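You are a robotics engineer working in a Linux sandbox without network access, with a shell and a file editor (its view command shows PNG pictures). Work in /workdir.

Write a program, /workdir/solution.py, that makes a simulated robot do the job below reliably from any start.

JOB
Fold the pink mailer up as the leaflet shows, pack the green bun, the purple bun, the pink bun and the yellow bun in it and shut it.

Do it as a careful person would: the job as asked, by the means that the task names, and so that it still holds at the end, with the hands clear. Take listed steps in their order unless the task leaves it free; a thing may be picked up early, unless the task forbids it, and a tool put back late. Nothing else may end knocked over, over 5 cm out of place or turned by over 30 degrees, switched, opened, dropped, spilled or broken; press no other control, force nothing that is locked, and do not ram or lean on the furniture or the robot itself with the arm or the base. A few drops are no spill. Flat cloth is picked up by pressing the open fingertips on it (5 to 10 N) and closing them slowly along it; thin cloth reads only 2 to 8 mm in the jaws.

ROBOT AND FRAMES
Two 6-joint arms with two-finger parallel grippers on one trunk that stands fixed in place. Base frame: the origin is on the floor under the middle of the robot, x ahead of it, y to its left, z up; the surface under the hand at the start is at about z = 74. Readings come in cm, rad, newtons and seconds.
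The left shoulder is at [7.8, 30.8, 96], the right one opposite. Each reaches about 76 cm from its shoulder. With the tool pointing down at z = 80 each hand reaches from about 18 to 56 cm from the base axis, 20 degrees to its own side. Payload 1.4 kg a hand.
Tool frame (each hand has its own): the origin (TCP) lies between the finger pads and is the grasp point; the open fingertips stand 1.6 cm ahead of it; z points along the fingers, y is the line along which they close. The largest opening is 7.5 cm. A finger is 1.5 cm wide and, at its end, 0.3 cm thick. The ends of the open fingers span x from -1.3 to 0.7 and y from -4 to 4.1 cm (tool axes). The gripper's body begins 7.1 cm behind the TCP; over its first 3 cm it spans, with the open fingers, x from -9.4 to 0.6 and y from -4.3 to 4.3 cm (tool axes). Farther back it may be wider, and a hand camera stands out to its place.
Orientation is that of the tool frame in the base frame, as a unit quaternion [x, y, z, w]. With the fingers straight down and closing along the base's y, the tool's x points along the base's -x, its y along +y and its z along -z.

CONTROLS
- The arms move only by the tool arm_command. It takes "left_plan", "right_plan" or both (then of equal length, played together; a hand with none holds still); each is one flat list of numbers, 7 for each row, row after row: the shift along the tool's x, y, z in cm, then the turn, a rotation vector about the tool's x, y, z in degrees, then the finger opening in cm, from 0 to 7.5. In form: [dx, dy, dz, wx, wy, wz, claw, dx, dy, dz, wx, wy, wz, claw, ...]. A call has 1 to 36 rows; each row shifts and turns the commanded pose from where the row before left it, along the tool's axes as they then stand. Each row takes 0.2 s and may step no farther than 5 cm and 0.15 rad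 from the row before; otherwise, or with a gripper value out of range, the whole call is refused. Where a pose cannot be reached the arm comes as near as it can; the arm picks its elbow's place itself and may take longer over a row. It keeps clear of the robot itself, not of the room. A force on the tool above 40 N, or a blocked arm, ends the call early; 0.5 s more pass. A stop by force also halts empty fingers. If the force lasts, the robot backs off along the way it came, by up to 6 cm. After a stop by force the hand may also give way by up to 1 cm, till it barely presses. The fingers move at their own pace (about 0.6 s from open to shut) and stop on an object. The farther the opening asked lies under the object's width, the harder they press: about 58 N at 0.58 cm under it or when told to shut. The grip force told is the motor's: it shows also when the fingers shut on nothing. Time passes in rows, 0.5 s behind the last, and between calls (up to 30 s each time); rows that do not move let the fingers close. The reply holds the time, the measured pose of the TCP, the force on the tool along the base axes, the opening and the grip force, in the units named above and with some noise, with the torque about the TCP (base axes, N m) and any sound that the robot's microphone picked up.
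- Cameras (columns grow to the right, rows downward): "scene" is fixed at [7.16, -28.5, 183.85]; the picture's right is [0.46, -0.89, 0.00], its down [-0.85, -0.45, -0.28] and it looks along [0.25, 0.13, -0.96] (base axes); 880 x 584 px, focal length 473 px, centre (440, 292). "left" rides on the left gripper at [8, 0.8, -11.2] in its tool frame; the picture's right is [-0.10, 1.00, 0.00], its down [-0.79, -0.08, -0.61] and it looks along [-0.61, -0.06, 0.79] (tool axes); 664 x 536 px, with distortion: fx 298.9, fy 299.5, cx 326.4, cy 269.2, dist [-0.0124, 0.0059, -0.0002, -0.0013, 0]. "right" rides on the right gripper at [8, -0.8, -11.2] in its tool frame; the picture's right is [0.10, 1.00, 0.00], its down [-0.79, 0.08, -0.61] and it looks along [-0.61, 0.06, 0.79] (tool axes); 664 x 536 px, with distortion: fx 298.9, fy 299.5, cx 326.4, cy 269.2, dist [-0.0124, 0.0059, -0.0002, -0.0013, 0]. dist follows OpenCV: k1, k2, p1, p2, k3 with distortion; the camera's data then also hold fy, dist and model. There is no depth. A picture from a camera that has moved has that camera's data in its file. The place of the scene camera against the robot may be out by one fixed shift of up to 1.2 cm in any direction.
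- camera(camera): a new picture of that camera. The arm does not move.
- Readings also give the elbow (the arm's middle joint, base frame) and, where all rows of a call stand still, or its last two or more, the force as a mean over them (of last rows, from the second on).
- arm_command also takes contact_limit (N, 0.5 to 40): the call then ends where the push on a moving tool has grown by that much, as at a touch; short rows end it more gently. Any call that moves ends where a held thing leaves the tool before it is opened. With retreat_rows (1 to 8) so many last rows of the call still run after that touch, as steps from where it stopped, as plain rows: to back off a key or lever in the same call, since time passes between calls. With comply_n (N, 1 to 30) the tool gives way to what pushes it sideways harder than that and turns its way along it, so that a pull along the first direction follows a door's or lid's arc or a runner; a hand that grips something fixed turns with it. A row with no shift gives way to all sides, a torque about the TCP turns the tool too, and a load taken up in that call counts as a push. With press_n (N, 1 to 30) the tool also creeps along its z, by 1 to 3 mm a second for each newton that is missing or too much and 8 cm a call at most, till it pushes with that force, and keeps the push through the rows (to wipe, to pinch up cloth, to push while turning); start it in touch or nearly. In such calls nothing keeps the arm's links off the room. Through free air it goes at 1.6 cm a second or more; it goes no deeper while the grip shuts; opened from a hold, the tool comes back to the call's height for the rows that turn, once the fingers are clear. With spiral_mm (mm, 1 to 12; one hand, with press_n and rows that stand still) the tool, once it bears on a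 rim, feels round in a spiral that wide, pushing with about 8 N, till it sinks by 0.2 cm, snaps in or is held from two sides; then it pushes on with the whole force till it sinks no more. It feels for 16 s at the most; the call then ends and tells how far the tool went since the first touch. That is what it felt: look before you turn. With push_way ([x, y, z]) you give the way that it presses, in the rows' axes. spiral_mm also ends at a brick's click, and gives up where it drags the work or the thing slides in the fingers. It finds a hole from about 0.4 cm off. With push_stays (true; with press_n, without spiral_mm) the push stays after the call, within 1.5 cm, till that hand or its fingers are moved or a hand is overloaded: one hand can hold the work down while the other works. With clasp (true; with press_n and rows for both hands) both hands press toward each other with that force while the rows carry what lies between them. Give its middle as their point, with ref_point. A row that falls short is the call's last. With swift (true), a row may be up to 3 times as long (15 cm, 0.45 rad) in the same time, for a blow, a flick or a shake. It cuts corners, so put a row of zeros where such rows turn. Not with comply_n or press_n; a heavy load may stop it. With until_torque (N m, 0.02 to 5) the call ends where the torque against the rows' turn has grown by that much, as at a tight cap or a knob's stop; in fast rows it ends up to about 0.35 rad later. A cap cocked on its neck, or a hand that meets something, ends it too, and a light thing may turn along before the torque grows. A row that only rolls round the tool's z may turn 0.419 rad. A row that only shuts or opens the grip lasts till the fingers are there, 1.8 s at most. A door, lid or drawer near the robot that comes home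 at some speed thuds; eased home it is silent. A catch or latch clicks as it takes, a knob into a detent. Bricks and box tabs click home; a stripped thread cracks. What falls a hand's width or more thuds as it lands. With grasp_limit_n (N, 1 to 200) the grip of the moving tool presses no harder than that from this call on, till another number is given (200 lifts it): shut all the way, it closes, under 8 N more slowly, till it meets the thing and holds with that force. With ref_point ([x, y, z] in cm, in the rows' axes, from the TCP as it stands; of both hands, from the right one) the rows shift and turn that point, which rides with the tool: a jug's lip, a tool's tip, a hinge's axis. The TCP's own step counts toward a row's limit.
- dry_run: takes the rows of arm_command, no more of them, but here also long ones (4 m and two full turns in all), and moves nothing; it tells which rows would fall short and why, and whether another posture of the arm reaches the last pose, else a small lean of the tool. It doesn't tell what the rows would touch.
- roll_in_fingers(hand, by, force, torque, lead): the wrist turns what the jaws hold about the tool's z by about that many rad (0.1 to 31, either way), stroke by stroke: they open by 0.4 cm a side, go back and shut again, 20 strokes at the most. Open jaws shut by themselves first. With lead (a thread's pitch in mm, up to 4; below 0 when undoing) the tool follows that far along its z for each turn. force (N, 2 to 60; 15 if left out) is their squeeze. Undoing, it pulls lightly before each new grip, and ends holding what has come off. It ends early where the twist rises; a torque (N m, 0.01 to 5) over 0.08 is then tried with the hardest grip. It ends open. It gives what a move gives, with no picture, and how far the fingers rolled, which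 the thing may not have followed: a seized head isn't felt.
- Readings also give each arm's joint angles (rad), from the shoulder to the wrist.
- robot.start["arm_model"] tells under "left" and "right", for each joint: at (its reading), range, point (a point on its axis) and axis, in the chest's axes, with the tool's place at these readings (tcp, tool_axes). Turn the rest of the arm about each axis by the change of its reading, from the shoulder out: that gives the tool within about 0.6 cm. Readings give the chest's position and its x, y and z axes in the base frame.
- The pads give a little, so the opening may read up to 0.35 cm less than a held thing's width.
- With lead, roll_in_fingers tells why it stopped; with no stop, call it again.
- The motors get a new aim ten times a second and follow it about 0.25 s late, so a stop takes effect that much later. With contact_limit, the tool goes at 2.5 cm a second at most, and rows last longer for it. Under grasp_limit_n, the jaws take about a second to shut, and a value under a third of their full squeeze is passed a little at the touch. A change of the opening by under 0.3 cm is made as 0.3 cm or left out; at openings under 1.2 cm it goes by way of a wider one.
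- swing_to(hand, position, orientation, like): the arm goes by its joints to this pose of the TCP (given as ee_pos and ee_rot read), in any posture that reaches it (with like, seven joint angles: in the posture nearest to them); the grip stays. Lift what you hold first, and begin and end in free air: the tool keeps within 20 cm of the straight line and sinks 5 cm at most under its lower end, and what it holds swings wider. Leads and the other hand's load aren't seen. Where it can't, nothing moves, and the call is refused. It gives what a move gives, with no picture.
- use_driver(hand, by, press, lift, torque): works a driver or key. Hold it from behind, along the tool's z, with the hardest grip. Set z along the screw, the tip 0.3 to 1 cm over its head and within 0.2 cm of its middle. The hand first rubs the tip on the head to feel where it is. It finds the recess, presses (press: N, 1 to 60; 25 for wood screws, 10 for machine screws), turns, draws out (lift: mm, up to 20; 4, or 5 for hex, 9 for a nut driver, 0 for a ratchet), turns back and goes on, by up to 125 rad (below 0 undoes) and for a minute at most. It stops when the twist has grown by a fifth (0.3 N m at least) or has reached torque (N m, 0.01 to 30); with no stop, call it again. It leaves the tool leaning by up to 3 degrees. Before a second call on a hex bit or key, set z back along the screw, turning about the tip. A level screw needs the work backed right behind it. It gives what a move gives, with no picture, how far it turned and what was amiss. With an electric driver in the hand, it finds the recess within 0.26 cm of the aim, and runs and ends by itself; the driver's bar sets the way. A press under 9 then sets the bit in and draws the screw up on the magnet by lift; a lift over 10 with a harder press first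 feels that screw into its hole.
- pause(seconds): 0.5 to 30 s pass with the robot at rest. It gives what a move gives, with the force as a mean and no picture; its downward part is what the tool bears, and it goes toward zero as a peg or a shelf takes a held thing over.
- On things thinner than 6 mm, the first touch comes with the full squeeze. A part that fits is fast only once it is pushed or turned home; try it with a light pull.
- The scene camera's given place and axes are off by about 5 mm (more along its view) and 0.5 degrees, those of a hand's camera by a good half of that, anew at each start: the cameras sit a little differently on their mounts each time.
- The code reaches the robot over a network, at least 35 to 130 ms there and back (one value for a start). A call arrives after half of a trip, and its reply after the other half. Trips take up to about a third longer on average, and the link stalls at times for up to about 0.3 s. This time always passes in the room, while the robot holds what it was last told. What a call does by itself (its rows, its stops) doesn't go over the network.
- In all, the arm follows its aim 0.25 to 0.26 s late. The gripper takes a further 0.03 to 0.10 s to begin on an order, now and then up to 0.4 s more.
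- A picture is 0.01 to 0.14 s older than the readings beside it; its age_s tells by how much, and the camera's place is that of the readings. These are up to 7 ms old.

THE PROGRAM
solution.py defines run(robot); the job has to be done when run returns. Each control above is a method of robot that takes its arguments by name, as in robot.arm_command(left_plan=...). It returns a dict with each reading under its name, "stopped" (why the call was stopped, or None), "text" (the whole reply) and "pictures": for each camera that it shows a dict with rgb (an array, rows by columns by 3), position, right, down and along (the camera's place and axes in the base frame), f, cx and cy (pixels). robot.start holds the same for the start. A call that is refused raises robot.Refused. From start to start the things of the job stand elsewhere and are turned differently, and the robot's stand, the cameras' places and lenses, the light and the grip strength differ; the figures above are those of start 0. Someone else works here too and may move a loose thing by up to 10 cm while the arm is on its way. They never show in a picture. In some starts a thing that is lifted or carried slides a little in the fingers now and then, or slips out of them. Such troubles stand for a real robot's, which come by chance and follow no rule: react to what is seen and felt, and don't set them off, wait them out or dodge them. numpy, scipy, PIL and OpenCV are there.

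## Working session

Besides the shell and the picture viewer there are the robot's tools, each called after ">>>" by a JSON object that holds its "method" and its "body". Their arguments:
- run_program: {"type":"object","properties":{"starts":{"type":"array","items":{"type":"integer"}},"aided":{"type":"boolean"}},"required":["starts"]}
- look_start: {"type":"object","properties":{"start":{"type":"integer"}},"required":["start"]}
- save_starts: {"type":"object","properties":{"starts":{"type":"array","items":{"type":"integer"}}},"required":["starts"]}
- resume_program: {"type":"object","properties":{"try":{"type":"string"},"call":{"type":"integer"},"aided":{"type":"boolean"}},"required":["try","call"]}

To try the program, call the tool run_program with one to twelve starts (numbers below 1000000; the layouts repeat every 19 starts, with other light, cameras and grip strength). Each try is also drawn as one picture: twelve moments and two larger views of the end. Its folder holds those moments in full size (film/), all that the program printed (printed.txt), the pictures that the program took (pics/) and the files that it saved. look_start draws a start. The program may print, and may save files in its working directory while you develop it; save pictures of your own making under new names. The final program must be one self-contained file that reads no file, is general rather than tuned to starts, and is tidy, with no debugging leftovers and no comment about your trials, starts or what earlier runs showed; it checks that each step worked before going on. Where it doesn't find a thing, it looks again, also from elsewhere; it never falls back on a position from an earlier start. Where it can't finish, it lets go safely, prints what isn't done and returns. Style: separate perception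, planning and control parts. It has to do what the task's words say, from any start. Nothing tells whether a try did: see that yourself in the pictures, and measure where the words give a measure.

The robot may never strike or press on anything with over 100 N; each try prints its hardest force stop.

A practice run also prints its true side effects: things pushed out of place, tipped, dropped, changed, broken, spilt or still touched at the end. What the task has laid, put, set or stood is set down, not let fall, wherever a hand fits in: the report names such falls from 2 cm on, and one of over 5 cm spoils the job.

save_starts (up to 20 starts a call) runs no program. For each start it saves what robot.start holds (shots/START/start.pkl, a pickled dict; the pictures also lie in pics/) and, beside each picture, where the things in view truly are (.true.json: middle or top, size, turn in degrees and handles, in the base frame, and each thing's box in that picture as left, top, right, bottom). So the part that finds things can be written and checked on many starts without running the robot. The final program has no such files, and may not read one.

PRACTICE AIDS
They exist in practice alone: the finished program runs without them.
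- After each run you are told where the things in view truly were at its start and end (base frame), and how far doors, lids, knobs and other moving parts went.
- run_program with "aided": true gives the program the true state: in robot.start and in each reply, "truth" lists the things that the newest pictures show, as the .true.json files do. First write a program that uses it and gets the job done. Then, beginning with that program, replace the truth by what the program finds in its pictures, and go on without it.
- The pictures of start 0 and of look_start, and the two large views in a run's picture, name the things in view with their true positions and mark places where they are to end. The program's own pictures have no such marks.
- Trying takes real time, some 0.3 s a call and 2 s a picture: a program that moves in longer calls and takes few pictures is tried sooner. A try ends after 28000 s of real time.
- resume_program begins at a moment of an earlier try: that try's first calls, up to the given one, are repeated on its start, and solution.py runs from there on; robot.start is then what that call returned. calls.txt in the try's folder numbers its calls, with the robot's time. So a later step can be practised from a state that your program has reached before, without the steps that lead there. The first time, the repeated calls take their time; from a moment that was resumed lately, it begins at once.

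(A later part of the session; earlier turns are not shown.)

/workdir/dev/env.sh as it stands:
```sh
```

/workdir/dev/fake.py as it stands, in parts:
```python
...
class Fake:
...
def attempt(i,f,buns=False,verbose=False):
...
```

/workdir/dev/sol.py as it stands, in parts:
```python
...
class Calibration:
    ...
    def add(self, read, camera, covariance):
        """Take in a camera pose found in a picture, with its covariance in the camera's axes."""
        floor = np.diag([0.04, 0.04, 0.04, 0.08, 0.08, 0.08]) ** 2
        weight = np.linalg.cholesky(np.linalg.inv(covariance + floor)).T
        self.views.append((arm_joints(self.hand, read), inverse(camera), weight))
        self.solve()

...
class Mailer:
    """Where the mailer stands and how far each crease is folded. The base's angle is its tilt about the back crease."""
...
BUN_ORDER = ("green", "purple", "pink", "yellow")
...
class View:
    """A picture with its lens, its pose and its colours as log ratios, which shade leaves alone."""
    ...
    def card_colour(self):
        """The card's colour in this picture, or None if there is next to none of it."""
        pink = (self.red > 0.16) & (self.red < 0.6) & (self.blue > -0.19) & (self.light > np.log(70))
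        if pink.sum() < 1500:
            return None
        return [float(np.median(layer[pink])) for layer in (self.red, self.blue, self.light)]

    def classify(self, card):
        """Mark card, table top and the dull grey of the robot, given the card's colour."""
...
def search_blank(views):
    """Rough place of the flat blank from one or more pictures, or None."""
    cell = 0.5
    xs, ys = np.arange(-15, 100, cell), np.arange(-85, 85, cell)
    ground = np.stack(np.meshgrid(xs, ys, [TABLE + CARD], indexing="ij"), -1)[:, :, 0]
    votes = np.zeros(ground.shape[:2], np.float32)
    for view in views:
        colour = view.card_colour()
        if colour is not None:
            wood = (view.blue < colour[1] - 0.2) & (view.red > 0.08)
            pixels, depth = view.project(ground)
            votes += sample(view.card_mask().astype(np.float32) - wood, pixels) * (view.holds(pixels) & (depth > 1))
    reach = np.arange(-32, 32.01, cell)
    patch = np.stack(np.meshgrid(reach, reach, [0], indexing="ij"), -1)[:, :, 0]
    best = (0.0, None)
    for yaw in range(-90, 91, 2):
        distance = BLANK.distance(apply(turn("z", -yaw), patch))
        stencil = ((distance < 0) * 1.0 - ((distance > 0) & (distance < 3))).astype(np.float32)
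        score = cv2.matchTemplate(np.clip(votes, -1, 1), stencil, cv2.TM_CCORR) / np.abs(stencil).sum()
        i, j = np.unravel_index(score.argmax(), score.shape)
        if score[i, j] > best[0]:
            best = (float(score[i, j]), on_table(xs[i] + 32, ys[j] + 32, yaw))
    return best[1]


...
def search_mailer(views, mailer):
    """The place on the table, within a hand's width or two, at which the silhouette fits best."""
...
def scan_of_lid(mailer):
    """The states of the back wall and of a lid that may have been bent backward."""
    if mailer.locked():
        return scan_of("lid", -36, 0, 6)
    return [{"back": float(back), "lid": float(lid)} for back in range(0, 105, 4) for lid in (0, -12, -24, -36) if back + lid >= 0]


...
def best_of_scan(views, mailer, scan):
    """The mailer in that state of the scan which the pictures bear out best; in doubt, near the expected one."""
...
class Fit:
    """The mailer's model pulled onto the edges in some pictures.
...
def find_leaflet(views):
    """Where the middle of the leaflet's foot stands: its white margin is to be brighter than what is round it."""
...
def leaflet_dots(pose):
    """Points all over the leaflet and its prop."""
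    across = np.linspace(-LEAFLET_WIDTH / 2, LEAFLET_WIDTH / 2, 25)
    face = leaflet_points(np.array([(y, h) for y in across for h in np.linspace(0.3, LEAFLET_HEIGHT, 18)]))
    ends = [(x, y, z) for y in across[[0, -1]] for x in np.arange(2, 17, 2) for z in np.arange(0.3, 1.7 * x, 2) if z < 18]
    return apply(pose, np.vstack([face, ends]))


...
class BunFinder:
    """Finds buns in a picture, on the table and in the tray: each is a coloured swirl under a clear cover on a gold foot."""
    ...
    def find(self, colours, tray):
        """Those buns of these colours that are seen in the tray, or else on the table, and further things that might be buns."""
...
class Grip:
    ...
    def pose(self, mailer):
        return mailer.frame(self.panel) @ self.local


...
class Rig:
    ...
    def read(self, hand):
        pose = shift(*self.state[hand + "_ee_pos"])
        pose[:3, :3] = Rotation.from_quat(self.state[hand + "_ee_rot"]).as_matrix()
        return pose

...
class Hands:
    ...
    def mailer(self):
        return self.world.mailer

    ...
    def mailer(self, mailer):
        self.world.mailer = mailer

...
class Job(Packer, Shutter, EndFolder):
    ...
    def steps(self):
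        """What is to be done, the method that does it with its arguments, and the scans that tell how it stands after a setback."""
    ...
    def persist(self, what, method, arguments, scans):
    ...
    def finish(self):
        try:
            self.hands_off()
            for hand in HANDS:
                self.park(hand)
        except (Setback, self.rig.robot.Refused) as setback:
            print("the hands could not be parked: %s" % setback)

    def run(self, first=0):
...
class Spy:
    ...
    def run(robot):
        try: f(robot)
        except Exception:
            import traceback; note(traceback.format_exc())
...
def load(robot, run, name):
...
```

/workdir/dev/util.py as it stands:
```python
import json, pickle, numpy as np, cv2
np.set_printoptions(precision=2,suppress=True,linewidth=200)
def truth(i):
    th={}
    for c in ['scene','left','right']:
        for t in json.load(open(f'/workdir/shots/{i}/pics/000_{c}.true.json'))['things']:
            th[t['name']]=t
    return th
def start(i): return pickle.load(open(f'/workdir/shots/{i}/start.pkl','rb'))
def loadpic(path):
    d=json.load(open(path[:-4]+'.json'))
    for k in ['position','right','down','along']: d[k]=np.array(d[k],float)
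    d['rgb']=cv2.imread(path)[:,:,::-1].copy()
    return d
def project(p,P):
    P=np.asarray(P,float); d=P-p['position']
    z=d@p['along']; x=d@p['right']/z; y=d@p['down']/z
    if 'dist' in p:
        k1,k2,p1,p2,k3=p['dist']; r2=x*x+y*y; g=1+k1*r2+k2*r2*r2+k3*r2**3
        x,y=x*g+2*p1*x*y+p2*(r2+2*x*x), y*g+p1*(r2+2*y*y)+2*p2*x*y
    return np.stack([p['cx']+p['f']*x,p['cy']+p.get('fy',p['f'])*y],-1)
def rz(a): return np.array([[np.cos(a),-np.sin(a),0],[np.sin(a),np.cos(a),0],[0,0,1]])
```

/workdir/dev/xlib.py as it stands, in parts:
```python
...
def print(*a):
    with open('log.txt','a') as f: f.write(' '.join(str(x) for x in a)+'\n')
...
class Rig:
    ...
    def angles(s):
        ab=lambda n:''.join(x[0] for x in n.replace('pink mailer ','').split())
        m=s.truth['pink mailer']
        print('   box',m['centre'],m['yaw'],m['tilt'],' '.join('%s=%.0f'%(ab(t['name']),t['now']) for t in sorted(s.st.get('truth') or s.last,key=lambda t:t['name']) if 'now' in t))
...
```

```bash
cd /workdir/dev; . ./env.sh; cat > final.sh <<'EOF'
#!/bin/bash
# the tidy, self-contained program
cd /workdir/dev; (cat src/[0-8]*.py | grep -v '# DEV$'; printf 'def run(robot):\n    Job(robot).run()\n') > /workdir/solution.py
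python3 -m py_compile /workdir/solution.py && python3 lint.py /workdir/solution.py
EOF
chmod +x final.sh
cat > lint.py <<'EOF'
import ast,sys,re,builtins,symtable
src=open(sys.argv[1]).read(); t=ast.parse(src)
names=[n.id for n in ast.walk(t) if isinstance(n,ast.Name) and isinstance(n.ctx,ast.Load)]+[n.attr for n in ast.walk(t) if isinstance(n,ast.Attribute) and isinstance(n.ctx,ast.Load)]
used=set(names)
for n in ast.walk(t):
    if isinstance(n,(ast.FunctionDef,ast.ClassDef)) and n.name not in used and not n.name.startswith('__'): print('unused def',n.name)
    if isinstance(n,(ast.Import,ast.ImportFrom)):
        for a in n.names:
            if (a.asname or a.name) not in used: print('unused import',a.name)
    if isinstance(n,ast.Attribute) and isinstance(n.ctx,ast.Store) and n.attr not in used: print('unused attr',n.attr,n.lineno)
    if isinstance(n,ast.FunctionDef):
        loads={x.id for x in ast.walk(n) if isinstance(x,ast.Name) and isinstance(x.ctx,ast.Load)}
        for x in ast.walk(n):
            if isinstance(x,ast.Name) and isinstance(x.ctx,ast.Store) and x.id not in loads and x.id!='_': print('unused local',n.name,x.id)
        for a in n.args.args:
            if a.arg not in loads and a.arg!='self': print('unused arg',n.name,a.arg)
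top=set()
for n in t.body:
    if isinstance(n,(ast.FunctionDef,ast.ClassDef)):
        if n.name in top: print('dup',n.name)
        top.add(n.name)
    elif isinstance(n,(ast.Import,ast.ImportFrom)): top|={a.asname or a.name for a in n.names}
    else:
        for x in ast.walk(n):
            if isinstance(x,ast.Name) and isinstance(x.ctx,ast.Store):
                top.add(x.id)
                if x.id not in used: print('unused global',x.id)
def walk(s):
    for y in s.get_symbols():
        if y.is_global() and y.is_referenced() and y.get_name() not in top and not hasattr(builtins,y.get_name()): print('undefined',y.get_name(),s.get_name())
    for c in s.get_children(): walk(c)
walk(symtable.symtable(src,'x','exec'))
L=src.split('\n')
for i,l in enumerate(L):
    if len(l)>120 or l!=l.rstrip(): print('line',i+1,len(l))
    if re.match(r'(def|class) ',l) and not (L[i-1]=='' and L[i-2]=='') and not L[i-1].startswith(('#','@')): print('spacing',i+1,l)
    if l=='' and i>2 and L[i-1]=='' and L[i-2]=='': print('3 blank',i+1)
print(len(L),'lines')
EOF
./final.sh
cat > reg.py <<'EOF'
import sys,hashlib,pickle,glob
import fake
from fake import *
rows=[]
old=Fake.arm_command
def ac(s,**k):
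    rows.extend(k.get('left_plan',[])+k.get('right_plan',[])); return old(s,**k)
Fake.arm_command=ac
out={}
Job.TRIES=1
for i in (0,7):
    rows.clear(); attempt(i,lambda job:(all(job.persist(*s) for s in list(job.steps())[1:]),job.finish()),True); out['rows%d'%i]=np.array(rows)
for i in (0,3,9):
    st=util.start(i); v=View('scene',st['pictures']['scene']); v.classify(v.card_colour()); m=Mailer(search_blank([v]))
    f=Fit([v],m,{'back':3},place_spread=(3,3,5)); lf=find_leaflet([v])
    found,d=BunFinder(v,f.mailer,[],[]).find(BUN_ORDER,False)
    out['vis%d'%i]=np.concatenate([f.mailer.pose.ravel(),leaflet_dots(lf).ravel(),search_mailer([v],m).pose.ravel(),list(best_of_scan([v],m,scan_of_lid(m)).angles.values())]+[found[c].pose.ravel() for c in sorted(found)])
    print(i,sorted(found),len(d))
pickle.dump(out,open(sys.argv[1],'wb'))
EOF
cat src_prewrap/[0-8]*.py devtail.py > sol.py; python3 reg.py /tmp/a.pkl; cat src/[0-8]*.py devtail.py > sol.py; python3 reg.py /tmp/b.pkl
python3 -c "
import pickle,numpy as np
a,b=(pickle.load(open('/tmp/%s.pkl'%x,'rb')) for x in 'ab')
for k in a: print(k,a[k].shape,b[k].shape,np.abs(a[k]-b[k]).max() if a[k].shape==b[k].shape else None)"
```

```text
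spacing 40 def sind(a):
spacing 450 class View:
spacing 1021 class Solid:
spacing 1207 def rest_after(peak):
spacing 1771 class Rig:
spacing 1921 class Hands:
2879 lines
0 ok t 708 calls 366 cpu 38
     ## raise the front and back walls 0 stand [36  8 10] [36.  8. 10.] 0.17
7 ok t 692 calls 355 cpu 32
     ## raise the front and back walls 0 !! joint margin left 1.82 ['lift_back_wall', 'lift_off', 'nudge', 'move', 'play']
     stand [36  8 10] [36.  8. 10.] 0.17
0 ['green', 'pink', 'purple', 'yellow'] 0
3 ['green', 'purple', 'yellow'] 0
9 ['green', 'purple'] 0
0 ok t 708 calls 366 cpu 37
     ## raise the front and back walls 0 stand [36  8 10] [36.  8. 10.] 0.17
7 ok t 692 calls 355 cpu 34
     ## raise the front and back walls 0 !! joint margin left 1.82 ['lift_back_wall', 'lift_off', 'nudge', 'move', 'play']
     stand [36  8 10] [36.  8. 10.] 0.17
0 ['green', 'pink', 'purple', 'yellow'] 0
3 ['green', 'purple', 'yellow'] 0
9 ['green', 'purple'] 0
rows0 (14826,) (14826,) 0.0
rows7 (14518,) (14518,) 0.0
vis0 (1787,) (1787,) 3.3075764349632664e-12
vis3 (1771,) (1771,) 1.8456347561368602e-12
vis9 (1755,) (1755,) 2.9288793612636255e-12
```

```bash
cd /workdir/dev; . ./env.sh; python3 - <<'EOF'
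import glob,re
for f in glob.glob('src/*.py'):
    s=open(f).read(); t=re.sub(r'(# ={20,}[^\n]*\n)\n(def |class )',r'\1\n\n\2',s)
    if t!=s: open(f,'w').write(t)
EOF
./final.sh; grep -n "^# ====" /workdir/solution.py; grep -n -i "open(\|pickle\|truth\|note(\|show(\|start[0-9]\|trial" /workdir/solution.py; cp /workdir/solution.py final_v1.py
```

```text
2885 lines
38:# ======================================================================== geometry
134:# ======================================================================== model of the arm
266:# ======================================================================== model of the mailer
449:# ======================================================================== perception
1021:# ======================================================================== planning: what is in the way
1208:# ======================================================================== planning: holds and places
1573:# ======================================================================== planning: the buns
1773:# ======================================================================== control
1924:# ======================================================================== the job
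```

>>> {"method": "run_program", "body": {"starts": [100,101,102,103,104,105,106,107,108,109,110,111]}}

```text
start 100: the program ran to its end; ended at 878 s after 534 calls; force stops 0; side effects: none; picture: runs/088_start100/film.png
truly, at the start (base frame, cm): pink mailer middle [39.1, -12.3, 74.1], turned -76.0 degrees; green bun middle [47.1, 12.8, 76.0], turned -119.0 degrees; pink mailer inside top [39.5, -12.2, 74.3], turned -76.0 degrees; purple bun middle [62.0, 20.3, 76.0], turned -139.0 degrees; pink bun middle [34.3, -45.2, 76.0], turned 13.0 degrees; yellow bun middle [45.3, -49.1, 76.0], turned 125.0 degrees; pink mailer right front ear middle [34.9, -28.6, 74.1], turned to -0.0 degrees (shut 90.0, open 0.0); pink mailer front wall middle [31.1, -14.3, 74.1], turned to 0.0 degrees (shut 90.0, open 0.0); pink mailer right outer wall middle [43.1, -27.8, 74.1], turned to -0.0 degrees (shut 90.0, open 0.0); pink mailer right wall top middle [43.9, -31.1, 74.1], turned to -0.0 degrees (shut 90.0, open 0.0); pink mailer right inner wall middle [44.8, -34.4, 74.1], turned to -0.0 degrees (shut 90.0, open 0.0); pink mailer right back ear middle [50.7, -24.5, 74.1], turned to 0.0 degrees (shut 90.0, open 0.0); pink mailer left inner wall middle [33.5, 9.9, 74.1], turned to -0.0 degrees (shut 90.0, open 0.0); pink mailer back wall middle [47.2, -10.2, 74.1], turned to -0.0 degrees (shut 90.0, open 0.0); pink mailer left front ear middle [27.6, 0.0, 74.1], turned to -0.0 degrees (shut 90.0, open 0.0); pink mailer left wall top middle [34.3, 6.6, 74.1], turned to -0.0 degrees (shut 90.0, open 0.0)
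truly, at the end (base frame, cm): pink mailer left wall top middle [29.3, 25.9, 80.5], turned to 88.2 degrees (shut 90.0, open 0.0); pink mailer left outer wall middle [29.3, 26.3, 77.3], turned to 89.6 degrees (shut 90.0, open 0.0); pink mailer left lid wing middle [29.5, 25.2, 78.0], turned to 89.0 degrees (shut 90.0, open 0.0); pink mailer left front ear middle [26.4, 25.7, 77.2], turned to 89.4 degrees (shut 90.0, open 0.0); pink mailer lid middle [30.3, 13.4, 80.3], turned to 90.8 degrees (shut 90.0, open 0.0); pink mailer tuck flap middle [25.4, 13.1, 77.3], turned to 88.8 degrees (shut 90.0, open 0.0); pink mailer front wall middle [25.1, 13.0, 77.3], turned to 89.2 degrees (shut 90.0, open 0.0); pink mailer back wall middle [35.3, 13.8, 77.3], turned to 91.2 degrees (shut 90.0, open 0.0); pink mailer right wall top middle [31.2, 1.0, 80.4], turned to 92.7 degrees (shut 90.0, open 0.0); pink mailer right inner wall middle [31.2, 1.3, 77.4], turned to 86.7 degrees (shut 90.0, open 0.0)
truly, parts that move: pink mailer right front ear turns from 90 (shut) to 0 (open) degrees: -0 at the start, -1.2 to 153.3 on the way, 89.4 at the end; pink mailer front wall turns from 90 (shut) to 0 (open) degrees: 0 at the start, 0 to 137.6 on the way, 89.2 at the end; pink mailer right outer wall turns from 90 (shut) to 0 (open) degrees: -0 at the start, -0 to 90.4 on the way, 89.6 at the end; pink mailer right wall top turns from 90 (shut) to 0 (open) degrees: -0 at the start, -0 to 98.9 on the way, 92.7 at the end; pink mailer right inner wall turns from 90 (shut) to 0 (open) degrees: -0 at the start, -0 to 110.3 on the way, 86.7 at the end; pink mailer right back ear turns from 90 (shut) to 0 (open) degrees: 0 at the start, -11.4 to 158.3 on the way, 89.5 at the end; pink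 mailer left inner wall turns from 90 (shut) to 0 (open) degrees: -0 at the start, -0 to 110 on the way, 91.2 at the end; pink mailer back wall turns from 90 (shut) to 0 (open) degrees: -0 at the start, -0 to 138.2 on the way, 91.2 at the end
could not clear the table: the purple bun is not as it was seen
the mailer is folded, packed and shut

start 101: the program ran to its end; ended at 939 s after 562 calls; force stops 0; side effects: none; picture: runs/088_start101/film.png
truly, at the start (base frame, cm): pink mailer middle [31.1, 8.2, 74.1], turned -118.0 degrees; green bun middle [52.2, 29.6, 76.0], turned 124.0 degrees; pink mailer inside top [31.4, 8.1, 74.3], turned -118.0 degrees; purple bun middle [24.8, 33.1, 76.0], turned 43.0 degrees; pink bun middle [47.0, -26.7, 76.0], turned -28.0 degrees; yellow bun middle [27.0, -25.8, 76.0], turned -78.0 degrees; pink mailer right back ear middle [31.5, -8.6, 74.1], turned to 0.0 degrees (shut 90.0, open 0.0); pink mailer right lid wing middle [39.1, -11.8, 74.1], turned to 0.0 degrees (shut 90.0, open 0.0); pink mailer right outer wall middle [23.6, -5.9, 74.1], turned to -0.0 degrees (shut 90.0, open 0.0); pink mailer right wall top middle [22.0, -9.0, 74.1], turned to -0.0 degrees (shut 90.0, open 0.0); pink mailer right inner wall middle [20.5, -12.0, 74.1], turned to -0.0 degrees (shut 90.0, open 0.0); pink mailer front wall middle [23.7, 12.1, 74.1], turned to 0.0 degrees (shut 90.0, open 0.0); pink mailer back wall middle [38.4, 4.4, 74.1], turned to -0.0 degrees (shut 90.0, open 0.0); pink mailer left front ear middle [30.7, 25.1, 74.1], turned to -0.0 degrees (shut 90.0, open 0.0); pink mailer lid middle [45.6, 0.6, 74.1], turned to -0.0 degrees (shut 90.0, open 0.0); pink mailer left outer wall middle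 [38.5, 22.4, 74.1], turned to -0.0 degrees (shut 90.0, open 0.0)
truly, at the end (base frame, cm): pink mailer left wall top middle [27.9, 25.5, 80.4], turned to 92.8 degrees (shut 90.0, open 0.0); pink mailer left outer wall middle [27.8, 25.8, 77.3], turned to 89.6 degrees (shut 90.0, open 0.0); pink mailer left lid wing middle [28.1, 24.7, 77.9], turned to 90.4 degrees (shut 90.0, open 0.0); pink mailer left inner wall middle [27.9, 25.1, 77.4], turned to 86.5 degrees (shut 90.0, open 0.0); pink mailer left front ear middle [24.9, 25.3, 77.2], turned to 89.4 degrees (shut 90.0, open 0.0); pink mailer lid middle [28.8, 13.0, 80.2], turned to 91.4 degrees (shut 90.0, open 0.0); pink mailer back wall middle [33.8, 13.4, 77.3], turned to 91.2 degrees (shut 90.0, open 0.0); pink mailer front wall middle [23.6, 12.7, 77.3], turned to 89.2 degrees (shut 90.0, open 0.0); pink mailer tuck flap middle [23.9, 12.7, 77.2], turned to 88.2 degrees (shut 90.0, open 0.0); pink mailer right wall top middle [29.7, 0.5, 80.5], turned to 89.8 degrees (shut 90.0, open 0.0); pink mailer right inner wall middle [29.6, 0.9, 77.4], turned to 89.5 degrees (shut 90.0, open 0.0)
truly, parts that move: pink mailer right back ear turns from 90 (shut) to 0 (open) degrees: 0 at the start, 0 to 152.8 on the way, 89.5 at the end; pink mailer right lid wing turns from 90 (shut) to 0 (open) degrees: 0 at the start, -1.8 to 150.5 on the way, 89 at the end; pink mailer right outer wall turns from 90 (shut) to 0 (open) degrees: -0 at the start, -0 to 90.4 on the way, 89.6 at the end; pink mailer right wall top turns from 90 (shut) to 0 (open) degrees: -0 at the start, -0 to 96.9 on the way, 89.8 at the end; pink mailer right inner wall turns from 90 (shut) to 0 (open) degrees: -0 at the start, -0 to 108.7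 on the way, 89.5 at the end; pink mailer front wall turns from 90 (shut) to 0 (open) degrees: 0 at the start, 0 to 138.6 on the way, 89.2 at the end; pink mailer back wall turns from 90 (shut) to 0 (open) degrees: -0 at the start, -0 to 139.7 on the way, 91.2 at the end; pink mailer left front ear turns from 90 (shut) to 0 (open) degrees: -0 at the start, -5.6 to 153.1 on the way, 89.4 at the end
could not pack the green bun: the green bun is not as it was seen
the mailer is folded, packed and shut

start 102: the program ran to its end; ended at 907 s after 535 calls; force stops 0; side effects: none; picture: runs/088_start102/film.png
truly, at the start (base frame, cm): pink mailer middle [38.2, -9.4, 74.1], turned -112.0 degrees; green bun middle [55.5, 29.6, 76.0], turned 94.0 degrees; pink mailer inside top [38.6, -9.6, 74.3], turned -112.0 degrees; purple bun middle [60.1, 17.3, 76.0], turned -8.0 degrees; pink bun middle [66.5, -33.9, 76.0], turned 95.0 degrees; yellow bun middle [53.2, -44.2, 76.0], turned 170.0 degrees; pink mailer right front ear middle [25.1, -20.1, 74.1], turned to -0.0 degrees (shut 90.0, open 0.0); pink mailer right outer wall middle [32.2, -24.3, 74.1], turned to -0.0 degrees (shut 90.0, open 0.0); pink mailer right wall top middle [31.0, -27.5, 74.1], turned to -0.0 degrees (shut 90.0, open 0.0); pink mailer front wall middle [30.5, -6.3, 74.1], turned to 0.0 degrees (shut 90.0, open 0.0); pink mailer right inner wall middle [29.7, -30.6, 74.1], turned to -0.0 degrees (shut 90.0, open 0.0); pink mailer right back ear middle [40.3, -26.1, 74.1], turned to 0.0 degrees (shut 90.0, open 0.0); pink mailer back wall middle [45.9, -12.5, 74.1], turned to -0.0 degrees (shut 90.0, open 0.0); pink mailer right lid wing middle [48.2, -28.5, 74.1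], turned to 0.0 degrees (shut 90.0, open 0.0); pink mailer lid middle [53.5, -15.5, 74.1], turned to -0.0 degrees (shut 90.0, open 0.0); pink mailer left front ear middle [36.1, 7.3, 74.1], turned to -0.0 degrees (shut 90.0, open 0.0)
truly, at the end (base frame, cm): pink mailer left wall top middle [27.9, 24.3, 80.4], turned to 93.0 degrees (shut 90.0, open 0.0); pink mailer left outer wall middle [27.9, 24.7, 77.3], turned to 89.6 degrees (shut 90.0, open 0.0); pink mailer left lid wing middle [28.1, 23.5, 78.0], turned to 90.0 degrees (shut 90.0, open 0.0); pink mailer left inner wall middle [27.9, 23.9, 77.3], turned to 86.3 degrees (shut 90.0, open 0.0); pink mailer left front ear middle [25.0, 24.1, 77.2], turned to 89.4 degrees (shut 90.0, open 0.0); pink mailer lid middle [28.9, 11.8, 80.3], turned to 91.0 degrees (shut 90.0, open 0.0); pink mailer back wall middle [34.0, 12.2, 77.3], turned to 91.2 degrees (shut 90.0, open 0.0); pink mailer tuck flap middle [24.0, 11.5, 77.2], turned to 88.6 degrees (shut 90.0, open 0.0); pink mailer front wall middle [23.7, 11.4, 77.3], turned to 89.2 degrees (shut 90.0, open 0.0)
truly, parts that move: pink mailer right front ear turns from 90 (shut) to 0 (open) degrees: -0 at the start, -12 to 153.6 on the way, 89.4 at the end; pink mailer right outer wall turns from 90 (shut) to 0 (open) degrees: -0 at the start, -0 to 90.4 on the way, 89.6 at the end; pink mailer right wall top turns from 90 (shut) to 0 (open) degrees: -0 at the start, -0 to 94.1 on the way, 92.9 at the end; pink mailer front wall turns from 90 (shut) to 0 (open) degrees: 0 at the start, 0 to 139.1 on the way, 89.2 at the end; pink mailer right inner wall turns from 90 (shut) to 0 (open) degrees: -0 at the start, -0 to 108.5 on the way, 86.4 at the end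; pink mailer right back ear turns from 90 (shut) to 0 (open) degrees: 0 at the start, 0 to 154.8 on the way, 89.5 at the end; pink mailer back wall turns from 90 (shut) to 0 (open) degrees: -0 at the start, -0 to 138.4 on the way, 91.2 at the end; pink mailer right lid wing turns from 90 (shut) to 0 (open) degrees: 0 at the start, 0 to 150.3 on the way, 89 at the end
the mailer is folded, packed and shut

start 103: the program ran to its end; ended at 921 s after 563 calls; force stops 1, the hardest at 40 N; side effects: none; picture: runs/088_start103/film.png
truly, at the start (base frame, cm): pink mailer middle [36.2, -21.6, 74.1], turned -92.0 degrees; green bun middle [54.6, 14.8, 76.0], turned -12.0 degrees; pink mailer inside top [36.6, -21.6, 74.3], turned -92.0 degrees; purple bun middle [33.5, 20.3, 76.0], turned -31.0 degrees; pink bun middle [41.9, -54.0, 76.0], turned -140.0 degrees; yellow bun middle [65.5, -38.8, 76.0], turned 55.0 degrees; pink mailer left front ear middle [28.7, -6.5, 74.1], turned to -0.0 degrees (shut 90.0, open 0.0); pink mailer left inner wall middle [37.2, 1.3, 74.1], turned to -0.0 degrees (shut 90.0, open 0.0); pink mailer left wall top middle [37.0, -2.1, 74.1], turned to -0.0 degrees (shut 90.0, open 0.0); pink mailer left outer wall middle [36.9, -5.6, 74.1], turned to -0.0 degrees (shut 90.0, open 0.0); pink mailer front wall middle [27.9, -21.2, 74.1], turned to 0.0 degrees (shut 90.0, open 0.0); pink mailer right front ear middle [27.4, -35.9, 74.1], turned to -0.0 degrees (shut 90.0, open 0.0); pink mailer right outer wall middle [35.5, -37.5, 74.1], turned to -0.0 degrees (shut 90.0, open 0.0); pink mailer right wall top middle [35.3, -41.0, 74.1], turned to -0.0 degrees (shut 90.0, open 0.0); pink mailer left back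 ear middle [45.0, -7.2, 74.1], turned to 0.0 degrees (shut 90.0, open 0.0); pink mailer back wall middle [44.5, -21.9, 74.1], turned to -0.0 degrees (shut 90.0, open 0.0)
truly, at the end (base frame, cm): pink mailer left wall top middle [28.1, 25.4, 80.5], turned to 85.1 degrees (shut 90.0, open 0.0); pink mailer left outer wall middle [28.1, 25.8, 77.3], turned to 89.6 degrees (shut 90.0, open 0.0); pink mailer left lid wing middle [28.3, 24.6, 78.0], turned to 90.3 degrees (shut 90.0, open 0.0); pink mailer left inner wall middle [28.2, 25.1, 77.4], turned to 94.3 degrees (shut 90.0, open 0.0); pink mailer left front ear middle [25.2, 25.0, 77.2], turned to 89.4 degrees (shut 90.0, open 0.0); pink mailer lid middle [29.9, 13.1, 80.3], turned to 90.5 degrees (shut 90.0, open 0.0); pink mailer back wall middle [34.9, 13.8, 77.3], turned to 91.2 degrees (shut 90.0, open 0.0); pink mailer tuck flap middle [25.0, 12.4, 77.3], turned to 89.2 degrees (shut 90.0, open 0.0); pink mailer front wall middle [24.8, 12.3, 77.3], turned to 89.1 degrees (shut 90.0, open 0.0); pink mailer right wall top middle [31.7, 0.7, 80.4], turned to 92.7 degrees (shut 90.0, open 0.0)
truly, parts that move: pink mailer left front ear turns from 90 (shut) to 0 (open) degrees: -0 at the start, -5.9 to 154.2 on the way, 89.4 at the end; pink mailer left inner wall turns from 90 (shut) to 0 (open) degrees: -0 at the start, -0 to 109.9 on the way, 94.3 at the end; pink mailer left wall top turns from 90 (shut) to 0 (open) degrees: -0 at the start, -0 to 98.9 on the way, 85.1 at the end; pink mailer left outer wall turns from 90 (shut) to 0 (open) degrees: -0 at the start, -0 to 90.4 on the way, 89.6 at the end; pink mailer front wall turns from 90 (shut) to 0 (open) degrees: 0 at the start, 0 to 138.7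 on the way, 89.1 at the end; pink mailer right front ear turns from 90 (shut) to 0 (open) degrees: -0 at the start, -10.4 to 152.4 on the way, 89.4 at the end; pink mailer right outer wall turns from 90 (shut) to 0 (open) degrees: -0 at the start, -0 to 90.4 on the way, 89.6 at the end; pink mailer right wall top turns from 90 (shut) to 0 (open) degrees: -0 at the start, -0 to 98.9 on the way, 92.7 at the end
could not raise the front and back walls: the arm was stopped: stopped in row 2 (right hand): the force on the tool passed its limit at 40 N (the readings are from after the stop); the commanded pose is now the measured one
the mailer is folded, packed and shut

start 104: the program ran to its end; ended at 935 s after 565 calls; force stops 0; side effects: none; picture: runs/088_start104/film.png
truly, at the start (base frame, cm): pink mailer middle [34.2, 0.5, 74.1], turned -108.0 degrees; green bun middle [32.3, 31.4, 76.0], turned 59.0 degrees; pink mailer inside top [34.6, 0.4, 74.3], turned -108.0 degrees; purple bun middle [57.6, 23.8, 76.0], turned -121.0 degrees; pink bun middle [48.1, -28.5, 76.0], turned -37.0 degrees; yellow bun middle [38.8, -46.1, 76.0], turned -74.0 degrees; pink mailer right outer wall middle [29.2, -14.7, 74.1], turned to -0.0 degrees (shut 90.0, open 0.0); pink mailer right wall top middle [28.1, -18.0, 74.1], turned to -0.0 degrees (shut 90.0, open 0.0); pink mailer right back ear middle [37.3, -16.1, 74.1], turned to 0.0 degrees (shut 90.0, open 0.0); pink mailer right inner wall middle [27.0, -21.2, 74.1], turned to -0.0 degrees (shut 90.0, open 0.0); pink mailer right front ear middle [21.8, -11.0, 74.1], turned to -0.0 degrees (shut 90.0, open 0.0); pink mailer left front ear middle [31.1, 17.1, 74.1], turned to -0.0 degrees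 (shut 90.0, open 0.0); pink mailer left outer wall middle [39.3, 15.7, 74.1], turned to -0.0 degrees (shut 90.0, open 0.0); pink mailer right lid wing middle [45.4, -18.0, 74.1], turned to 0.0 degrees (shut 90.0, open 0.0); pink mailer back wall middle [42.1, -2.1, 74.1], turned to -0.0 degrees (shut 90.0, open 0.0); pink mailer left wall top middle [40.4, 19.0, 74.1], turned to -0.0 degrees (shut 90.0, open 0.0)
truly, at the end (base frame, cm): pink mailer left wall top middle [29.7, 24.9, 80.4], turned to 93.0 degrees (shut 90.0, open 0.0); pink mailer left outer wall middle [29.7, 25.2, 77.3], turned to 89.6 degrees (shut 90.0, open 0.0); pink mailer left lid wing middle [29.9, 24.0, 77.9], turned to 91.3 degrees (shut 90.0, open 0.0); pink mailer left inner wall middle [29.7, 24.5, 77.3], turned to 86.4 degrees (shut 90.0, open 0.0); pink mailer left front ear middle [26.8, 24.6, 77.2], turned to 89.4 degrees (shut 90.0, open 0.0); pink mailer lid middle [30.8, 12.4, 80.2], turned to 91.4 degrees (shut 90.0, open 0.0); pink mailer back wall middle [35.9, 12.9, 77.3], turned to 91.2 degrees (shut 90.0, open 0.0); pink mailer front wall middle [25.6, 12.0, 77.3], turned to 89.2 degrees (shut 90.0, open 0.0); pink mailer tuck flap middle [25.9, 12.0, 77.2], turned to 88.2 degrees (shut 90.0, open 0.0); pink mailer right wall top middle [31.9, -0.1, 80.5], turned to 89.5 degrees (shut 90.0, open 0.0); pink mailer right inner wall middle [31.9, 0.3, 77.4], turned to 89.9 degrees (shut 90.0, open 0.0)
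truly, parts that move: pink mailer right outer wall turns from 90 (shut) to 0 (open) degrees: -0 at the start, -0 to 90.4 on the way, 89.6 at the end; pink mailer right wall top turns from 90 (shut) to 0 (open) degrees: -0 at the start, -0 to 98.8 on the way, 89.5 at the end; pink mailer right back ear turns from 90 (shut) to 0 (open) degrees: 0 at the start, 0 to 155.6 on the way, 89.5 at the end; pink mailer right inner wall turns from 90 (shut) to 0 (open) degrees: -0 at the start, -0 to 107.8 on the way, 89.9 at the end; pink mailer right front ear turns from 90 (shut) to 0 (open) degrees: -0 at the start, -11.3 to 153.6 on the way, 89.4 at the end; pink mailer left front ear turns from 90 (shut) to 0 (open) degrees: -0 at the start, -5.1 to 152.7 on the way, 89.4 at the end; pink mailer left outer wall turns from 90 (shut) to 0 (open) degrees: -0 at the start, -0 to 90.4 on the way, 89.6 at the end; pink mailer right lid wing turns from 90 (shut) to 0 (open) degrees: 0 at the start, -0.5 to 148.3 on the way, 89 at the end
could not pack the pink bun: the pink bun is not as it was seen
could not pack the pink bun: the pink bun does not sit well in the mailer
the mailer is folded, packed and shut

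start 105: the program ran to its end; ended at 942 s after 560 calls; force stops 0; side effects: none; picture: runs/088_start105/film.png
truly, at the start (base frame, cm): pink mailer middle [41.0, 1.7, 74.1], turned -106.0 degrees; green bun middle [75.7, 27.8, 76.0], turned 62.0 degrees; pink mailer inside top [41.4, 1.6, 74.3], turned -106.0 degrees; purple bun middle [49.6, 37.4, 76.0], turned -148.0 degrees; pink bun middle [64.3, -37.5, 76.0], turned -14.0 degrees; pink mailer right inner wall middle [34.7, -20.3, 74.1], turned to -0.0 degrees (shut 90.0, open 0.0); pink mailer left inner wall middle [47.4, 23.7, 74.1], turned to -0.0 degrees (shut 90.0, open 0.0); pink mailer right wall top middle [35.6, -17.0, 74.1], turned to -0.0 degrees (shut 90.0, open 0.0); pink mailer left front ear middle [37.3, 18.1, 74.1], turned to -0.0 degrees (shut 90.0, open 0.0); pink mailer left wall top middle [46.4, 20.4, 74.1], turned to -0.0 degrees (shut 90.0, open 0.0); pink mailer right outer wall middle [36.6, -13.7, 74.1], turned to -0.0 degrees (shut 90.0, open 0.0); pink mailer right back ear middle [44.8, -14.7, 74.1], turned to 0.0 degrees (shut 90.0, open 0.0); pink mailer left outer wall middle [45.5, 17.1, 74.1], turned to -0.0 degrees (shut 90.0, open 0.0)
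truly, at the end (base frame, cm): pink mailer left wall top middle [31.1, 26.8, 80.4], turned to 92.9 degrees (shut 90.0, open 0.0); pink mailer left outer wall middle [31.0, 27.2, 77.3], turned to 89.6 degrees (shut 90.0, open 0.0); pink mailer left lid wing middle [31.3, 26.0, 78.0], turned to 90.3 degrees (shut 90.0, open 0.0); pink mailer left front ear middle [28.2, 26.5, 77.2], turned to 89.4 degrees (shut 90.0, open 0.0); pink mailer left inner wall middle [31.1, 26.5, 77.4], turned to 86.5 degrees (shut 90.0, open 0.0); pink mailer lid middle [32.7, 14.4, 80.3], turned to 90.6 degrees (shut 90.0, open 0.0); pink mailer tuck flap middle [27.9, 13.8, 77.3], turned to 89.0 degrees (shut 90.0, open 0.0); pink mailer front wall middle [27.6, 13.8, 77.3], turned to 89.1 degrees (shut 90.0, open 0.0); pink mailer back wall middle [37.8, 15.1, 77.3], turned to 91.2 degrees (shut 90.0, open 0.0); pink mailer right wall top middle [34.4, 2.0, 80.4], turned to 92.4 degrees (shut 90.0, open 0.0); pink mailer right inner wall middle [34.3, 2.4, 77.4], turned to 87.0 degrees (shut 90.0, open 0.0); pink mailer right outer wall middle [34.4, 1.7, 77.3], turned to 89.6 degrees (shut 90.0, open 0.0)
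truly, parts that move: pink mailer right inner wall turns from 90 (shut) to 0 (open) degrees: -0 at the start, -0 to 110.8 on the way, 87 at the end; pink mailer left inner wall turns from 90 (shut) to 0 (open) degrees: -0 at the start, -0 to 110.1 on the way, 86.5 at the end; pink mailer right wall top turns from 90 (shut) to 0 (open) degrees: -0 at the start, -0 to 99 on the way, 92.4 at the end; pink mailer left front ear turns from 90 (shut) to 0 (open) degrees: -0 at the start, -5.7 to 152.9 on the way, 89.4 at the end; pink mailer left wall top turns from 90 (shut) to 0 (open) degrees: -0 at the start, -0 to 98.8 on the way, 92.9 at the end; pink mailer right outer wall turns from 90 (shut) to 0 (open) degrees: -0 at the start, -0 to 90.4 on the way, 89.6 at the end; pink mailer right back ear turns from 90 (shut) to 0 (open) degrees: 0 at the start, 0 to 155.2 on the way, 89.4 at the end; pink mailer left outer wall turns from 90 (shut) to 0 (open) degrees: -0 at the start, -0 to 90.4 on the way, 89.6 at the end
the mailer is folded, packed and shut

start 106: the program ran to its end; ended at 918 s after 557 calls; force stops 0; side effects: none; picture: runs/088_start106/film.png
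truly, at the start (base frame, cm): pink mailer middle [27.1, -10.7, 74.1], turned -86.0 degrees; green bun middle [19.3, 20.1, 76.0], turned -177.0 degrees; pink mailer inside top [27.5, -10.7, 74.3], turned -86.0 degrees; purple bun middle [35.0, 17.9, 76.0], turned 63.0 degrees; pink bun middle [57.2, -36.8, 76.0], turned -2.0 degrees; yellow bun middle [33.1, -42.9, 76.0], turned 50.0 degrees; pink mailer right outer wall middle [28.3, -26.6, 74.1], turned to -0.0 degrees (shut 90.0, open 0.0); pink mailer right wall top middle [28.6, -30.1, 74.1], turned to -0.0 degrees (shut 90.0, open 0.0); pink mailer left outer wall middle [25.8, 5.3, 74.1], turned to -0.0 degrees (shut 90.0, open 0.0); pink mailer right inner wall middle [28.8, -33.5, 74.1], turned to -0.0 degrees (shut 90.0, open 0.0); pink mailer left back ear middle [34.1, 4.6, 74.1], turned to 0.0 degrees (shut 90.0, open 0.0); pink mailer left wall top middle [25.6, 8.7, 74.1], turned to -0.0 degrees (shut 90.0, open 0.0); pink mailer right front ear middle [20.1, -26.0, 74.1], turned to -0.0 degrees (shut 90.0, open 0.0); pink mailer right back ear middle [36.3, -24.8, 74.1], turned to 0.0 degrees (shut 90.0, open 0.0); pink mailer left front ear middle [17.8, 3.4, 74.1], turned to -0.0 degrees (shut 90.0, open 0.0); pink mailer left inner wall middle [25.3, 12.1, 74.1], turned to -0.0 degrees (shut 90.0, open 0.0)
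truly, at the end (base frame, cm): pink mailer left wall top middle [29.3, 24.6, 80.5], turned to 88.9 degrees (shut 90.0, open 0.0); pink mailer left outer wall middle [29.2, 25.0, 77.3], turned to 89.6 degrees (shut 90.0, open 0.0); pink mailer left lid wing middle [29.4, 23.9, 78.0], turned to 89.0 degrees (shut 90.0, open 0.0); pink mailer left front ear middle [26.3, 24.4, 77.2], turned to 89.4 degrees (shut 90.0, open 0.0); pink mailer lid middle [30.1, 12.1, 80.3], turned to 90.0 degrees (shut 90.0, open 0.0); pink mailer tuck flap middle [25.2, 11.8, 77.4], turned to 89.6 degrees (shut 90.0, open 0.0); pink mailer front wall middle [24.9, 11.8, 77.3], turned to 89.1 degrees (shut 90.0, open 0.0); pink mailer back wall middle [35.2, 12.5, 77.3], turned to 91.2 degrees (shut 90.0, open 0.0)
truly, parts that move: pink mailer right outer wall turns from 90 (shut) to 0 (open) degrees: -0 at the start, -0 to 90.4 on the way, 89.6 at the end; pink mailer right wall top turns from 90 (shut) to 0 (open) degrees: -0 at the start, -0.2 to 99 on the way, 88.5 at the end; pink mailer left outer wall turns from 90 (shut) to 0 (open) degrees: -0 at the start, -0 to 90.4 on the way, 89.6 at the end; pink mailer right inner wall turns from 90 (shut) to 0 (open) degrees: -0 at the start, -0.1 to 109.9 on the way, 90.8 at the end; pink mailer left back ear turns from 90 (shut) to 0 (open) degrees: 0 at the start, 0 to 149.9 on the way, 89.4 at the end; pink mailer left wall top turns from 90 (shut) to 0 (open) degrees: -0 at the start, -0 to 98.9 on the way, 88.9 at the end; pink mailer right front ear turns from 90 (shut) to 0 (open) degrees: -0 at the start, -4.7 to 153 on the way, 89.4 at the end; pink mailer right back ear turns from 90 (shut) to 0 (open) degrees: 0 at the start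, -10.8 to 154.6 on the way, 89.5 at the end
could not pack the purple bun: the arm was stopped: stopped in row 11 (left hand): the held thing left the tool; the commanded pose is now the measured one
the mailer is folded, packed and shut

start 107: the program ran to its end; ended at 890 s after 537 calls; force stops 0; side effects: none; picture: runs/088_start107/film.png
truly, at the start (base frame, cm): pink mailer middle [29.2, -5.6, 74.1], turned -63.0 degrees; green bun middle [28.9, 19.3, 76.0], turned -106.0 degrees; pink mailer inside top [29.5, -5.4, 74.3], turned -63.0 degrees; purple bun middle [32.0, 26.8, 76.0], turned 81.0 degrees; pink bun middle [50.2, -29.8, 76.0], turned -56.0 degrees; yellow bun middle [33.3, -42.1, 76.0], turned 104.0 degrees; pink mailer right front ear middle [28.7, -22.4, 74.1], turned to -0.0 degrees (shut 90.0, open 0.0); pink mailer right outer wall middle [36.5, -19.8, 74.1], turned to -0.0 degrees (shut 90.0, open 0.0); pink mailer left outer wall middle [21.8, 8.7, 74.1], turned to -0.0 degrees (shut 90.0, open 0.0); pink mailer right wall top middle [38.1, -22.9, 74.1], turned to -0.0 degrees (shut 90.0, open 0.0); pink mailer left back ear middle [29.7, 11.3, 74.1], turned to 0.0 degrees (shut 90.0, open 0.0); pink mailer right inner wall middle [39.7, -25.9, 74.1], turned to -0.0 degrees (shut 90.0, open 0.0); pink mailer left wall top middle [20.2, 11.8, 74.1], turned to -0.0 degrees (shut 90.0, open 0.0); pink mailer back wall middle [36.6, -1.7, 74.1], turned to -0.0 degrees (shut 90.0, open 0.0); pink mailer left front ear middle [15.2, 3.8, 74.1], turned to -0.0 degrees (shut 90.0, open 0.0); pink mailer left inner wall middle [18.7, 14.8, 74.1], turned to -0.0 degrees (shut 90.0, open 0.0)
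truly, at the end (base frame, cm): pink mailer left wall top middle [29.1, 25.4, 80.4], turned to 93.0 degrees (shut 90.0, open 0.0); pink mailer left outer wall middle [29.1, 25.7, 77.3], turned to 89.6 degrees (shut 90.0, open 0.0); pink mailer left lid wing middle [29.3, 24.6, 77.9], turned to 89.4 degrees (shut 90.0, open 0.0); pink mailer left inner wall middle [29.1, 25.0, 77.3], turned to 86.3 degrees (shut 90.0, open 0.0); pink mailer left front ear middle [26.2, 25.2, 77.2], turned to 89.4 degrees (shut 90.0, open 0.0); pink mailer lid middle [30.1, 12.9, 80.2], turned to 91.3 degrees (shut 90.0, open 0.0); pink mailer back wall middle [35.1, 13.3, 77.3], turned to 91.2 degrees (shut 90.0, open 0.0); pink mailer front wall middle [24.9, 12.5, 77.3], turned to 89.2 degrees (shut 90.0, open 0.0); pink mailer tuck flap middle [25.2, 12.5, 77.2], turned to 88.2 degrees (shut 90.0, open 0.0)
truly, parts that move: pink mailer right front ear turns from 90 (shut) to 0 (open) degrees: -0 at the start, -5.2 to 152.7 on the way, 89.4 at the end; pink mailer right outer wall turns from 90 (shut) to 0 (open) degrees: -0 at the start, -0 to 90.4 on the way, 89.6 at the end; pink mailer left outer wall turns from 90 (shut) to 0 (open) degrees: -0 at the start, -0 to 90.4 on the way, 89.6 at the end; pink mailer right wall top turns from 90 (shut) to 0 (open) degrees: -0 at the start, -0 to 98.7 on the way, 90.3 at the end; pink mailer left back ear turns from 90 (shut) to 0 (open) degrees: 0 at the start, 0 to 152 on the way, 89.4 at the end; pink mailer right inner wall turns from 90 (shut) to 0 (open) degrees: -0 at the start, -0 to 110.2 on the way, 89 at the end; pink mailer left wall top turns from 90 (shut) to 0 (open) degrees: -0 at the start, -0 to 94.1 on the way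, 93 at the end; pink mailer back wall turns from 90 (shut) to 0 (open) degrees: -0 at the start, -0 to 138.4 on the way, 91.2 at the end
the mailer is folded, packed and shut

start 108: the program ran to its end; ended at 957 s after 553 calls; force stops 0; side effects: none; picture: runs/088_start108/film.png
truly, at the start (base frame, cm): pink mailer middle [31.5, 1.4, 74.1], turned -74.0 degrees; green bun middle [34.7, 26.3, 76.0], turned -165.0 degrees; pink mailer inside top [31.9, 1.5, 74.3], turned -74.0 degrees; purple bun middle [43.8, 34.7, 76.0], turned -28.0 degrees; pink bun middle [61.8, -26.4, 76.0], turned -8.0 degrees; yellow bun middle [49.9, -32.2, 76.0], turned -12.0 degrees; pink mailer left outer wall middle [27.1, 16.7, 74.1], turned to -0.0 degrees (shut 90.0, open 0.0); pink mailer left back ear middle [35.3, 17.8, 74.1], turned to 0.0 degrees (shut 90.0, open 0.0); pink mailer left wall top middle [26.2, 20.1, 74.1], turned to -0.0 degrees (shut 90.0, open 0.0); pink mailer left front ear middle [19.6, 13.3, 74.1], turned to -0.0 degrees (shut 90.0, open 0.0); pink mailer left inner wall middle [25.3, 23.4, 74.1], turned to -0.0 degrees (shut 90.0, open 0.0); pink mailer back wall middle [39.5, 3.6, 74.1], turned to -0.0 degrees (shut 90.0, open 0.0); pink mailer left lid wing middle [43.5, 19.3, 74.1], turned to 0.0 degrees (shut 90.0, open 0.0); pink mailer front wall middle [23.6, -0.9, 74.1], turned to 0.0 degrees (shut 90.0, open 0.0); pink mailer lid middle [47.4, 5.9, 74.1], turned to -0.0 degrees (shut 90.0, open 0.0); pink mailer tuck flap middle [54.8, 8.0, 74.1], turned to -0.0 degrees (shut 90.0, open 0.0)
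truly, at the end (base frame, cm): pink mailer middle [31.1, 12.2, 74.1], turned -85.0 degrees; pink mailer left wall top middle [30.0, 24.7, 80.5], turned to 89.9 degrees (shut 90.0, open 0.0); pink mailer left outer wall middle [30.0, 25.0, 77.3], turned to 89.6 degrees (shut 90.0, open 0.0); pink mailer left front ear middle [27.1, 24.4, 77.2], turned to 89.4 degrees (shut 90.0, open 0.0); pink mailer left lid wing middle [30.2, 23.9, 77.9], turned to 90.1 degrees (shut 90.0, open 0.0); pink mailer left inner wall middle [30.1, 24.3, 77.4], turned to 89.4 degrees (shut 90.0, open 0.0); pink mailer lid middle [31.2, 12.2, 80.2], turned to 91.3 degrees (shut 90.0, open 0.0); pink mailer front wall middle [26.0, 11.8, 77.3], turned to 89.2 degrees (shut 90.0, open 0.0); pink mailer tuck flap middle [26.3, 11.8, 77.2], turned to 88.3 degrees (shut 90.0, open 0.0); pink mailer back wall middle [36.2, 12.7, 77.3], turned to 91.2 degrees (shut 90.0, open 0.0)
truly, parts that move: pink mailer left outer wall turns from 90 (shut) to 0 (open) degrees: -0 at the start, -0 to 90.4 on the way, 89.6 at the end; pink mailer left back ear turns from 90 (shut) to 0 (open) degrees: 0 at the start, 0 to 152 on the way, 89.4 at the end; pink mailer left wall top turns from 90 (shut) to 0 (open) degrees: -0 at the start, -0 to 98 on the way, 89.9 at the end; pink mailer left front ear turns from 90 (shut) to 0 (open) degrees: -0 at the start, -10.8 to 153.8 on the way, 89.4 at the end; pink mailer left inner wall turns from 90 (shut) to 0 (open) degrees: -0 at the start, -0 to 109.7 on the way, 89.4 at the end; pink mailer back wall turns from 90 (shut) to 0 (open) degrees: -0 at the start, -0 to 139.1 on the way, 91.2 at the end; pink mailer left lid wing turns from 90 (shut) to 0 (open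) degrees: 0 at the start, -1.4 to 153.5 on the way, 90.1 at the end; pink mailer front wall turns from 90 (shut) to 0 (open) degrees: 0 at the start, 0 to 139.1 on the way, 89.2 at the end
the mailer is folded, packed and shut

start 109: the program ran to its end; ended at 932 s after 562 calls; force stops 0; side effects: none; picture: runs/088_start109/film.png
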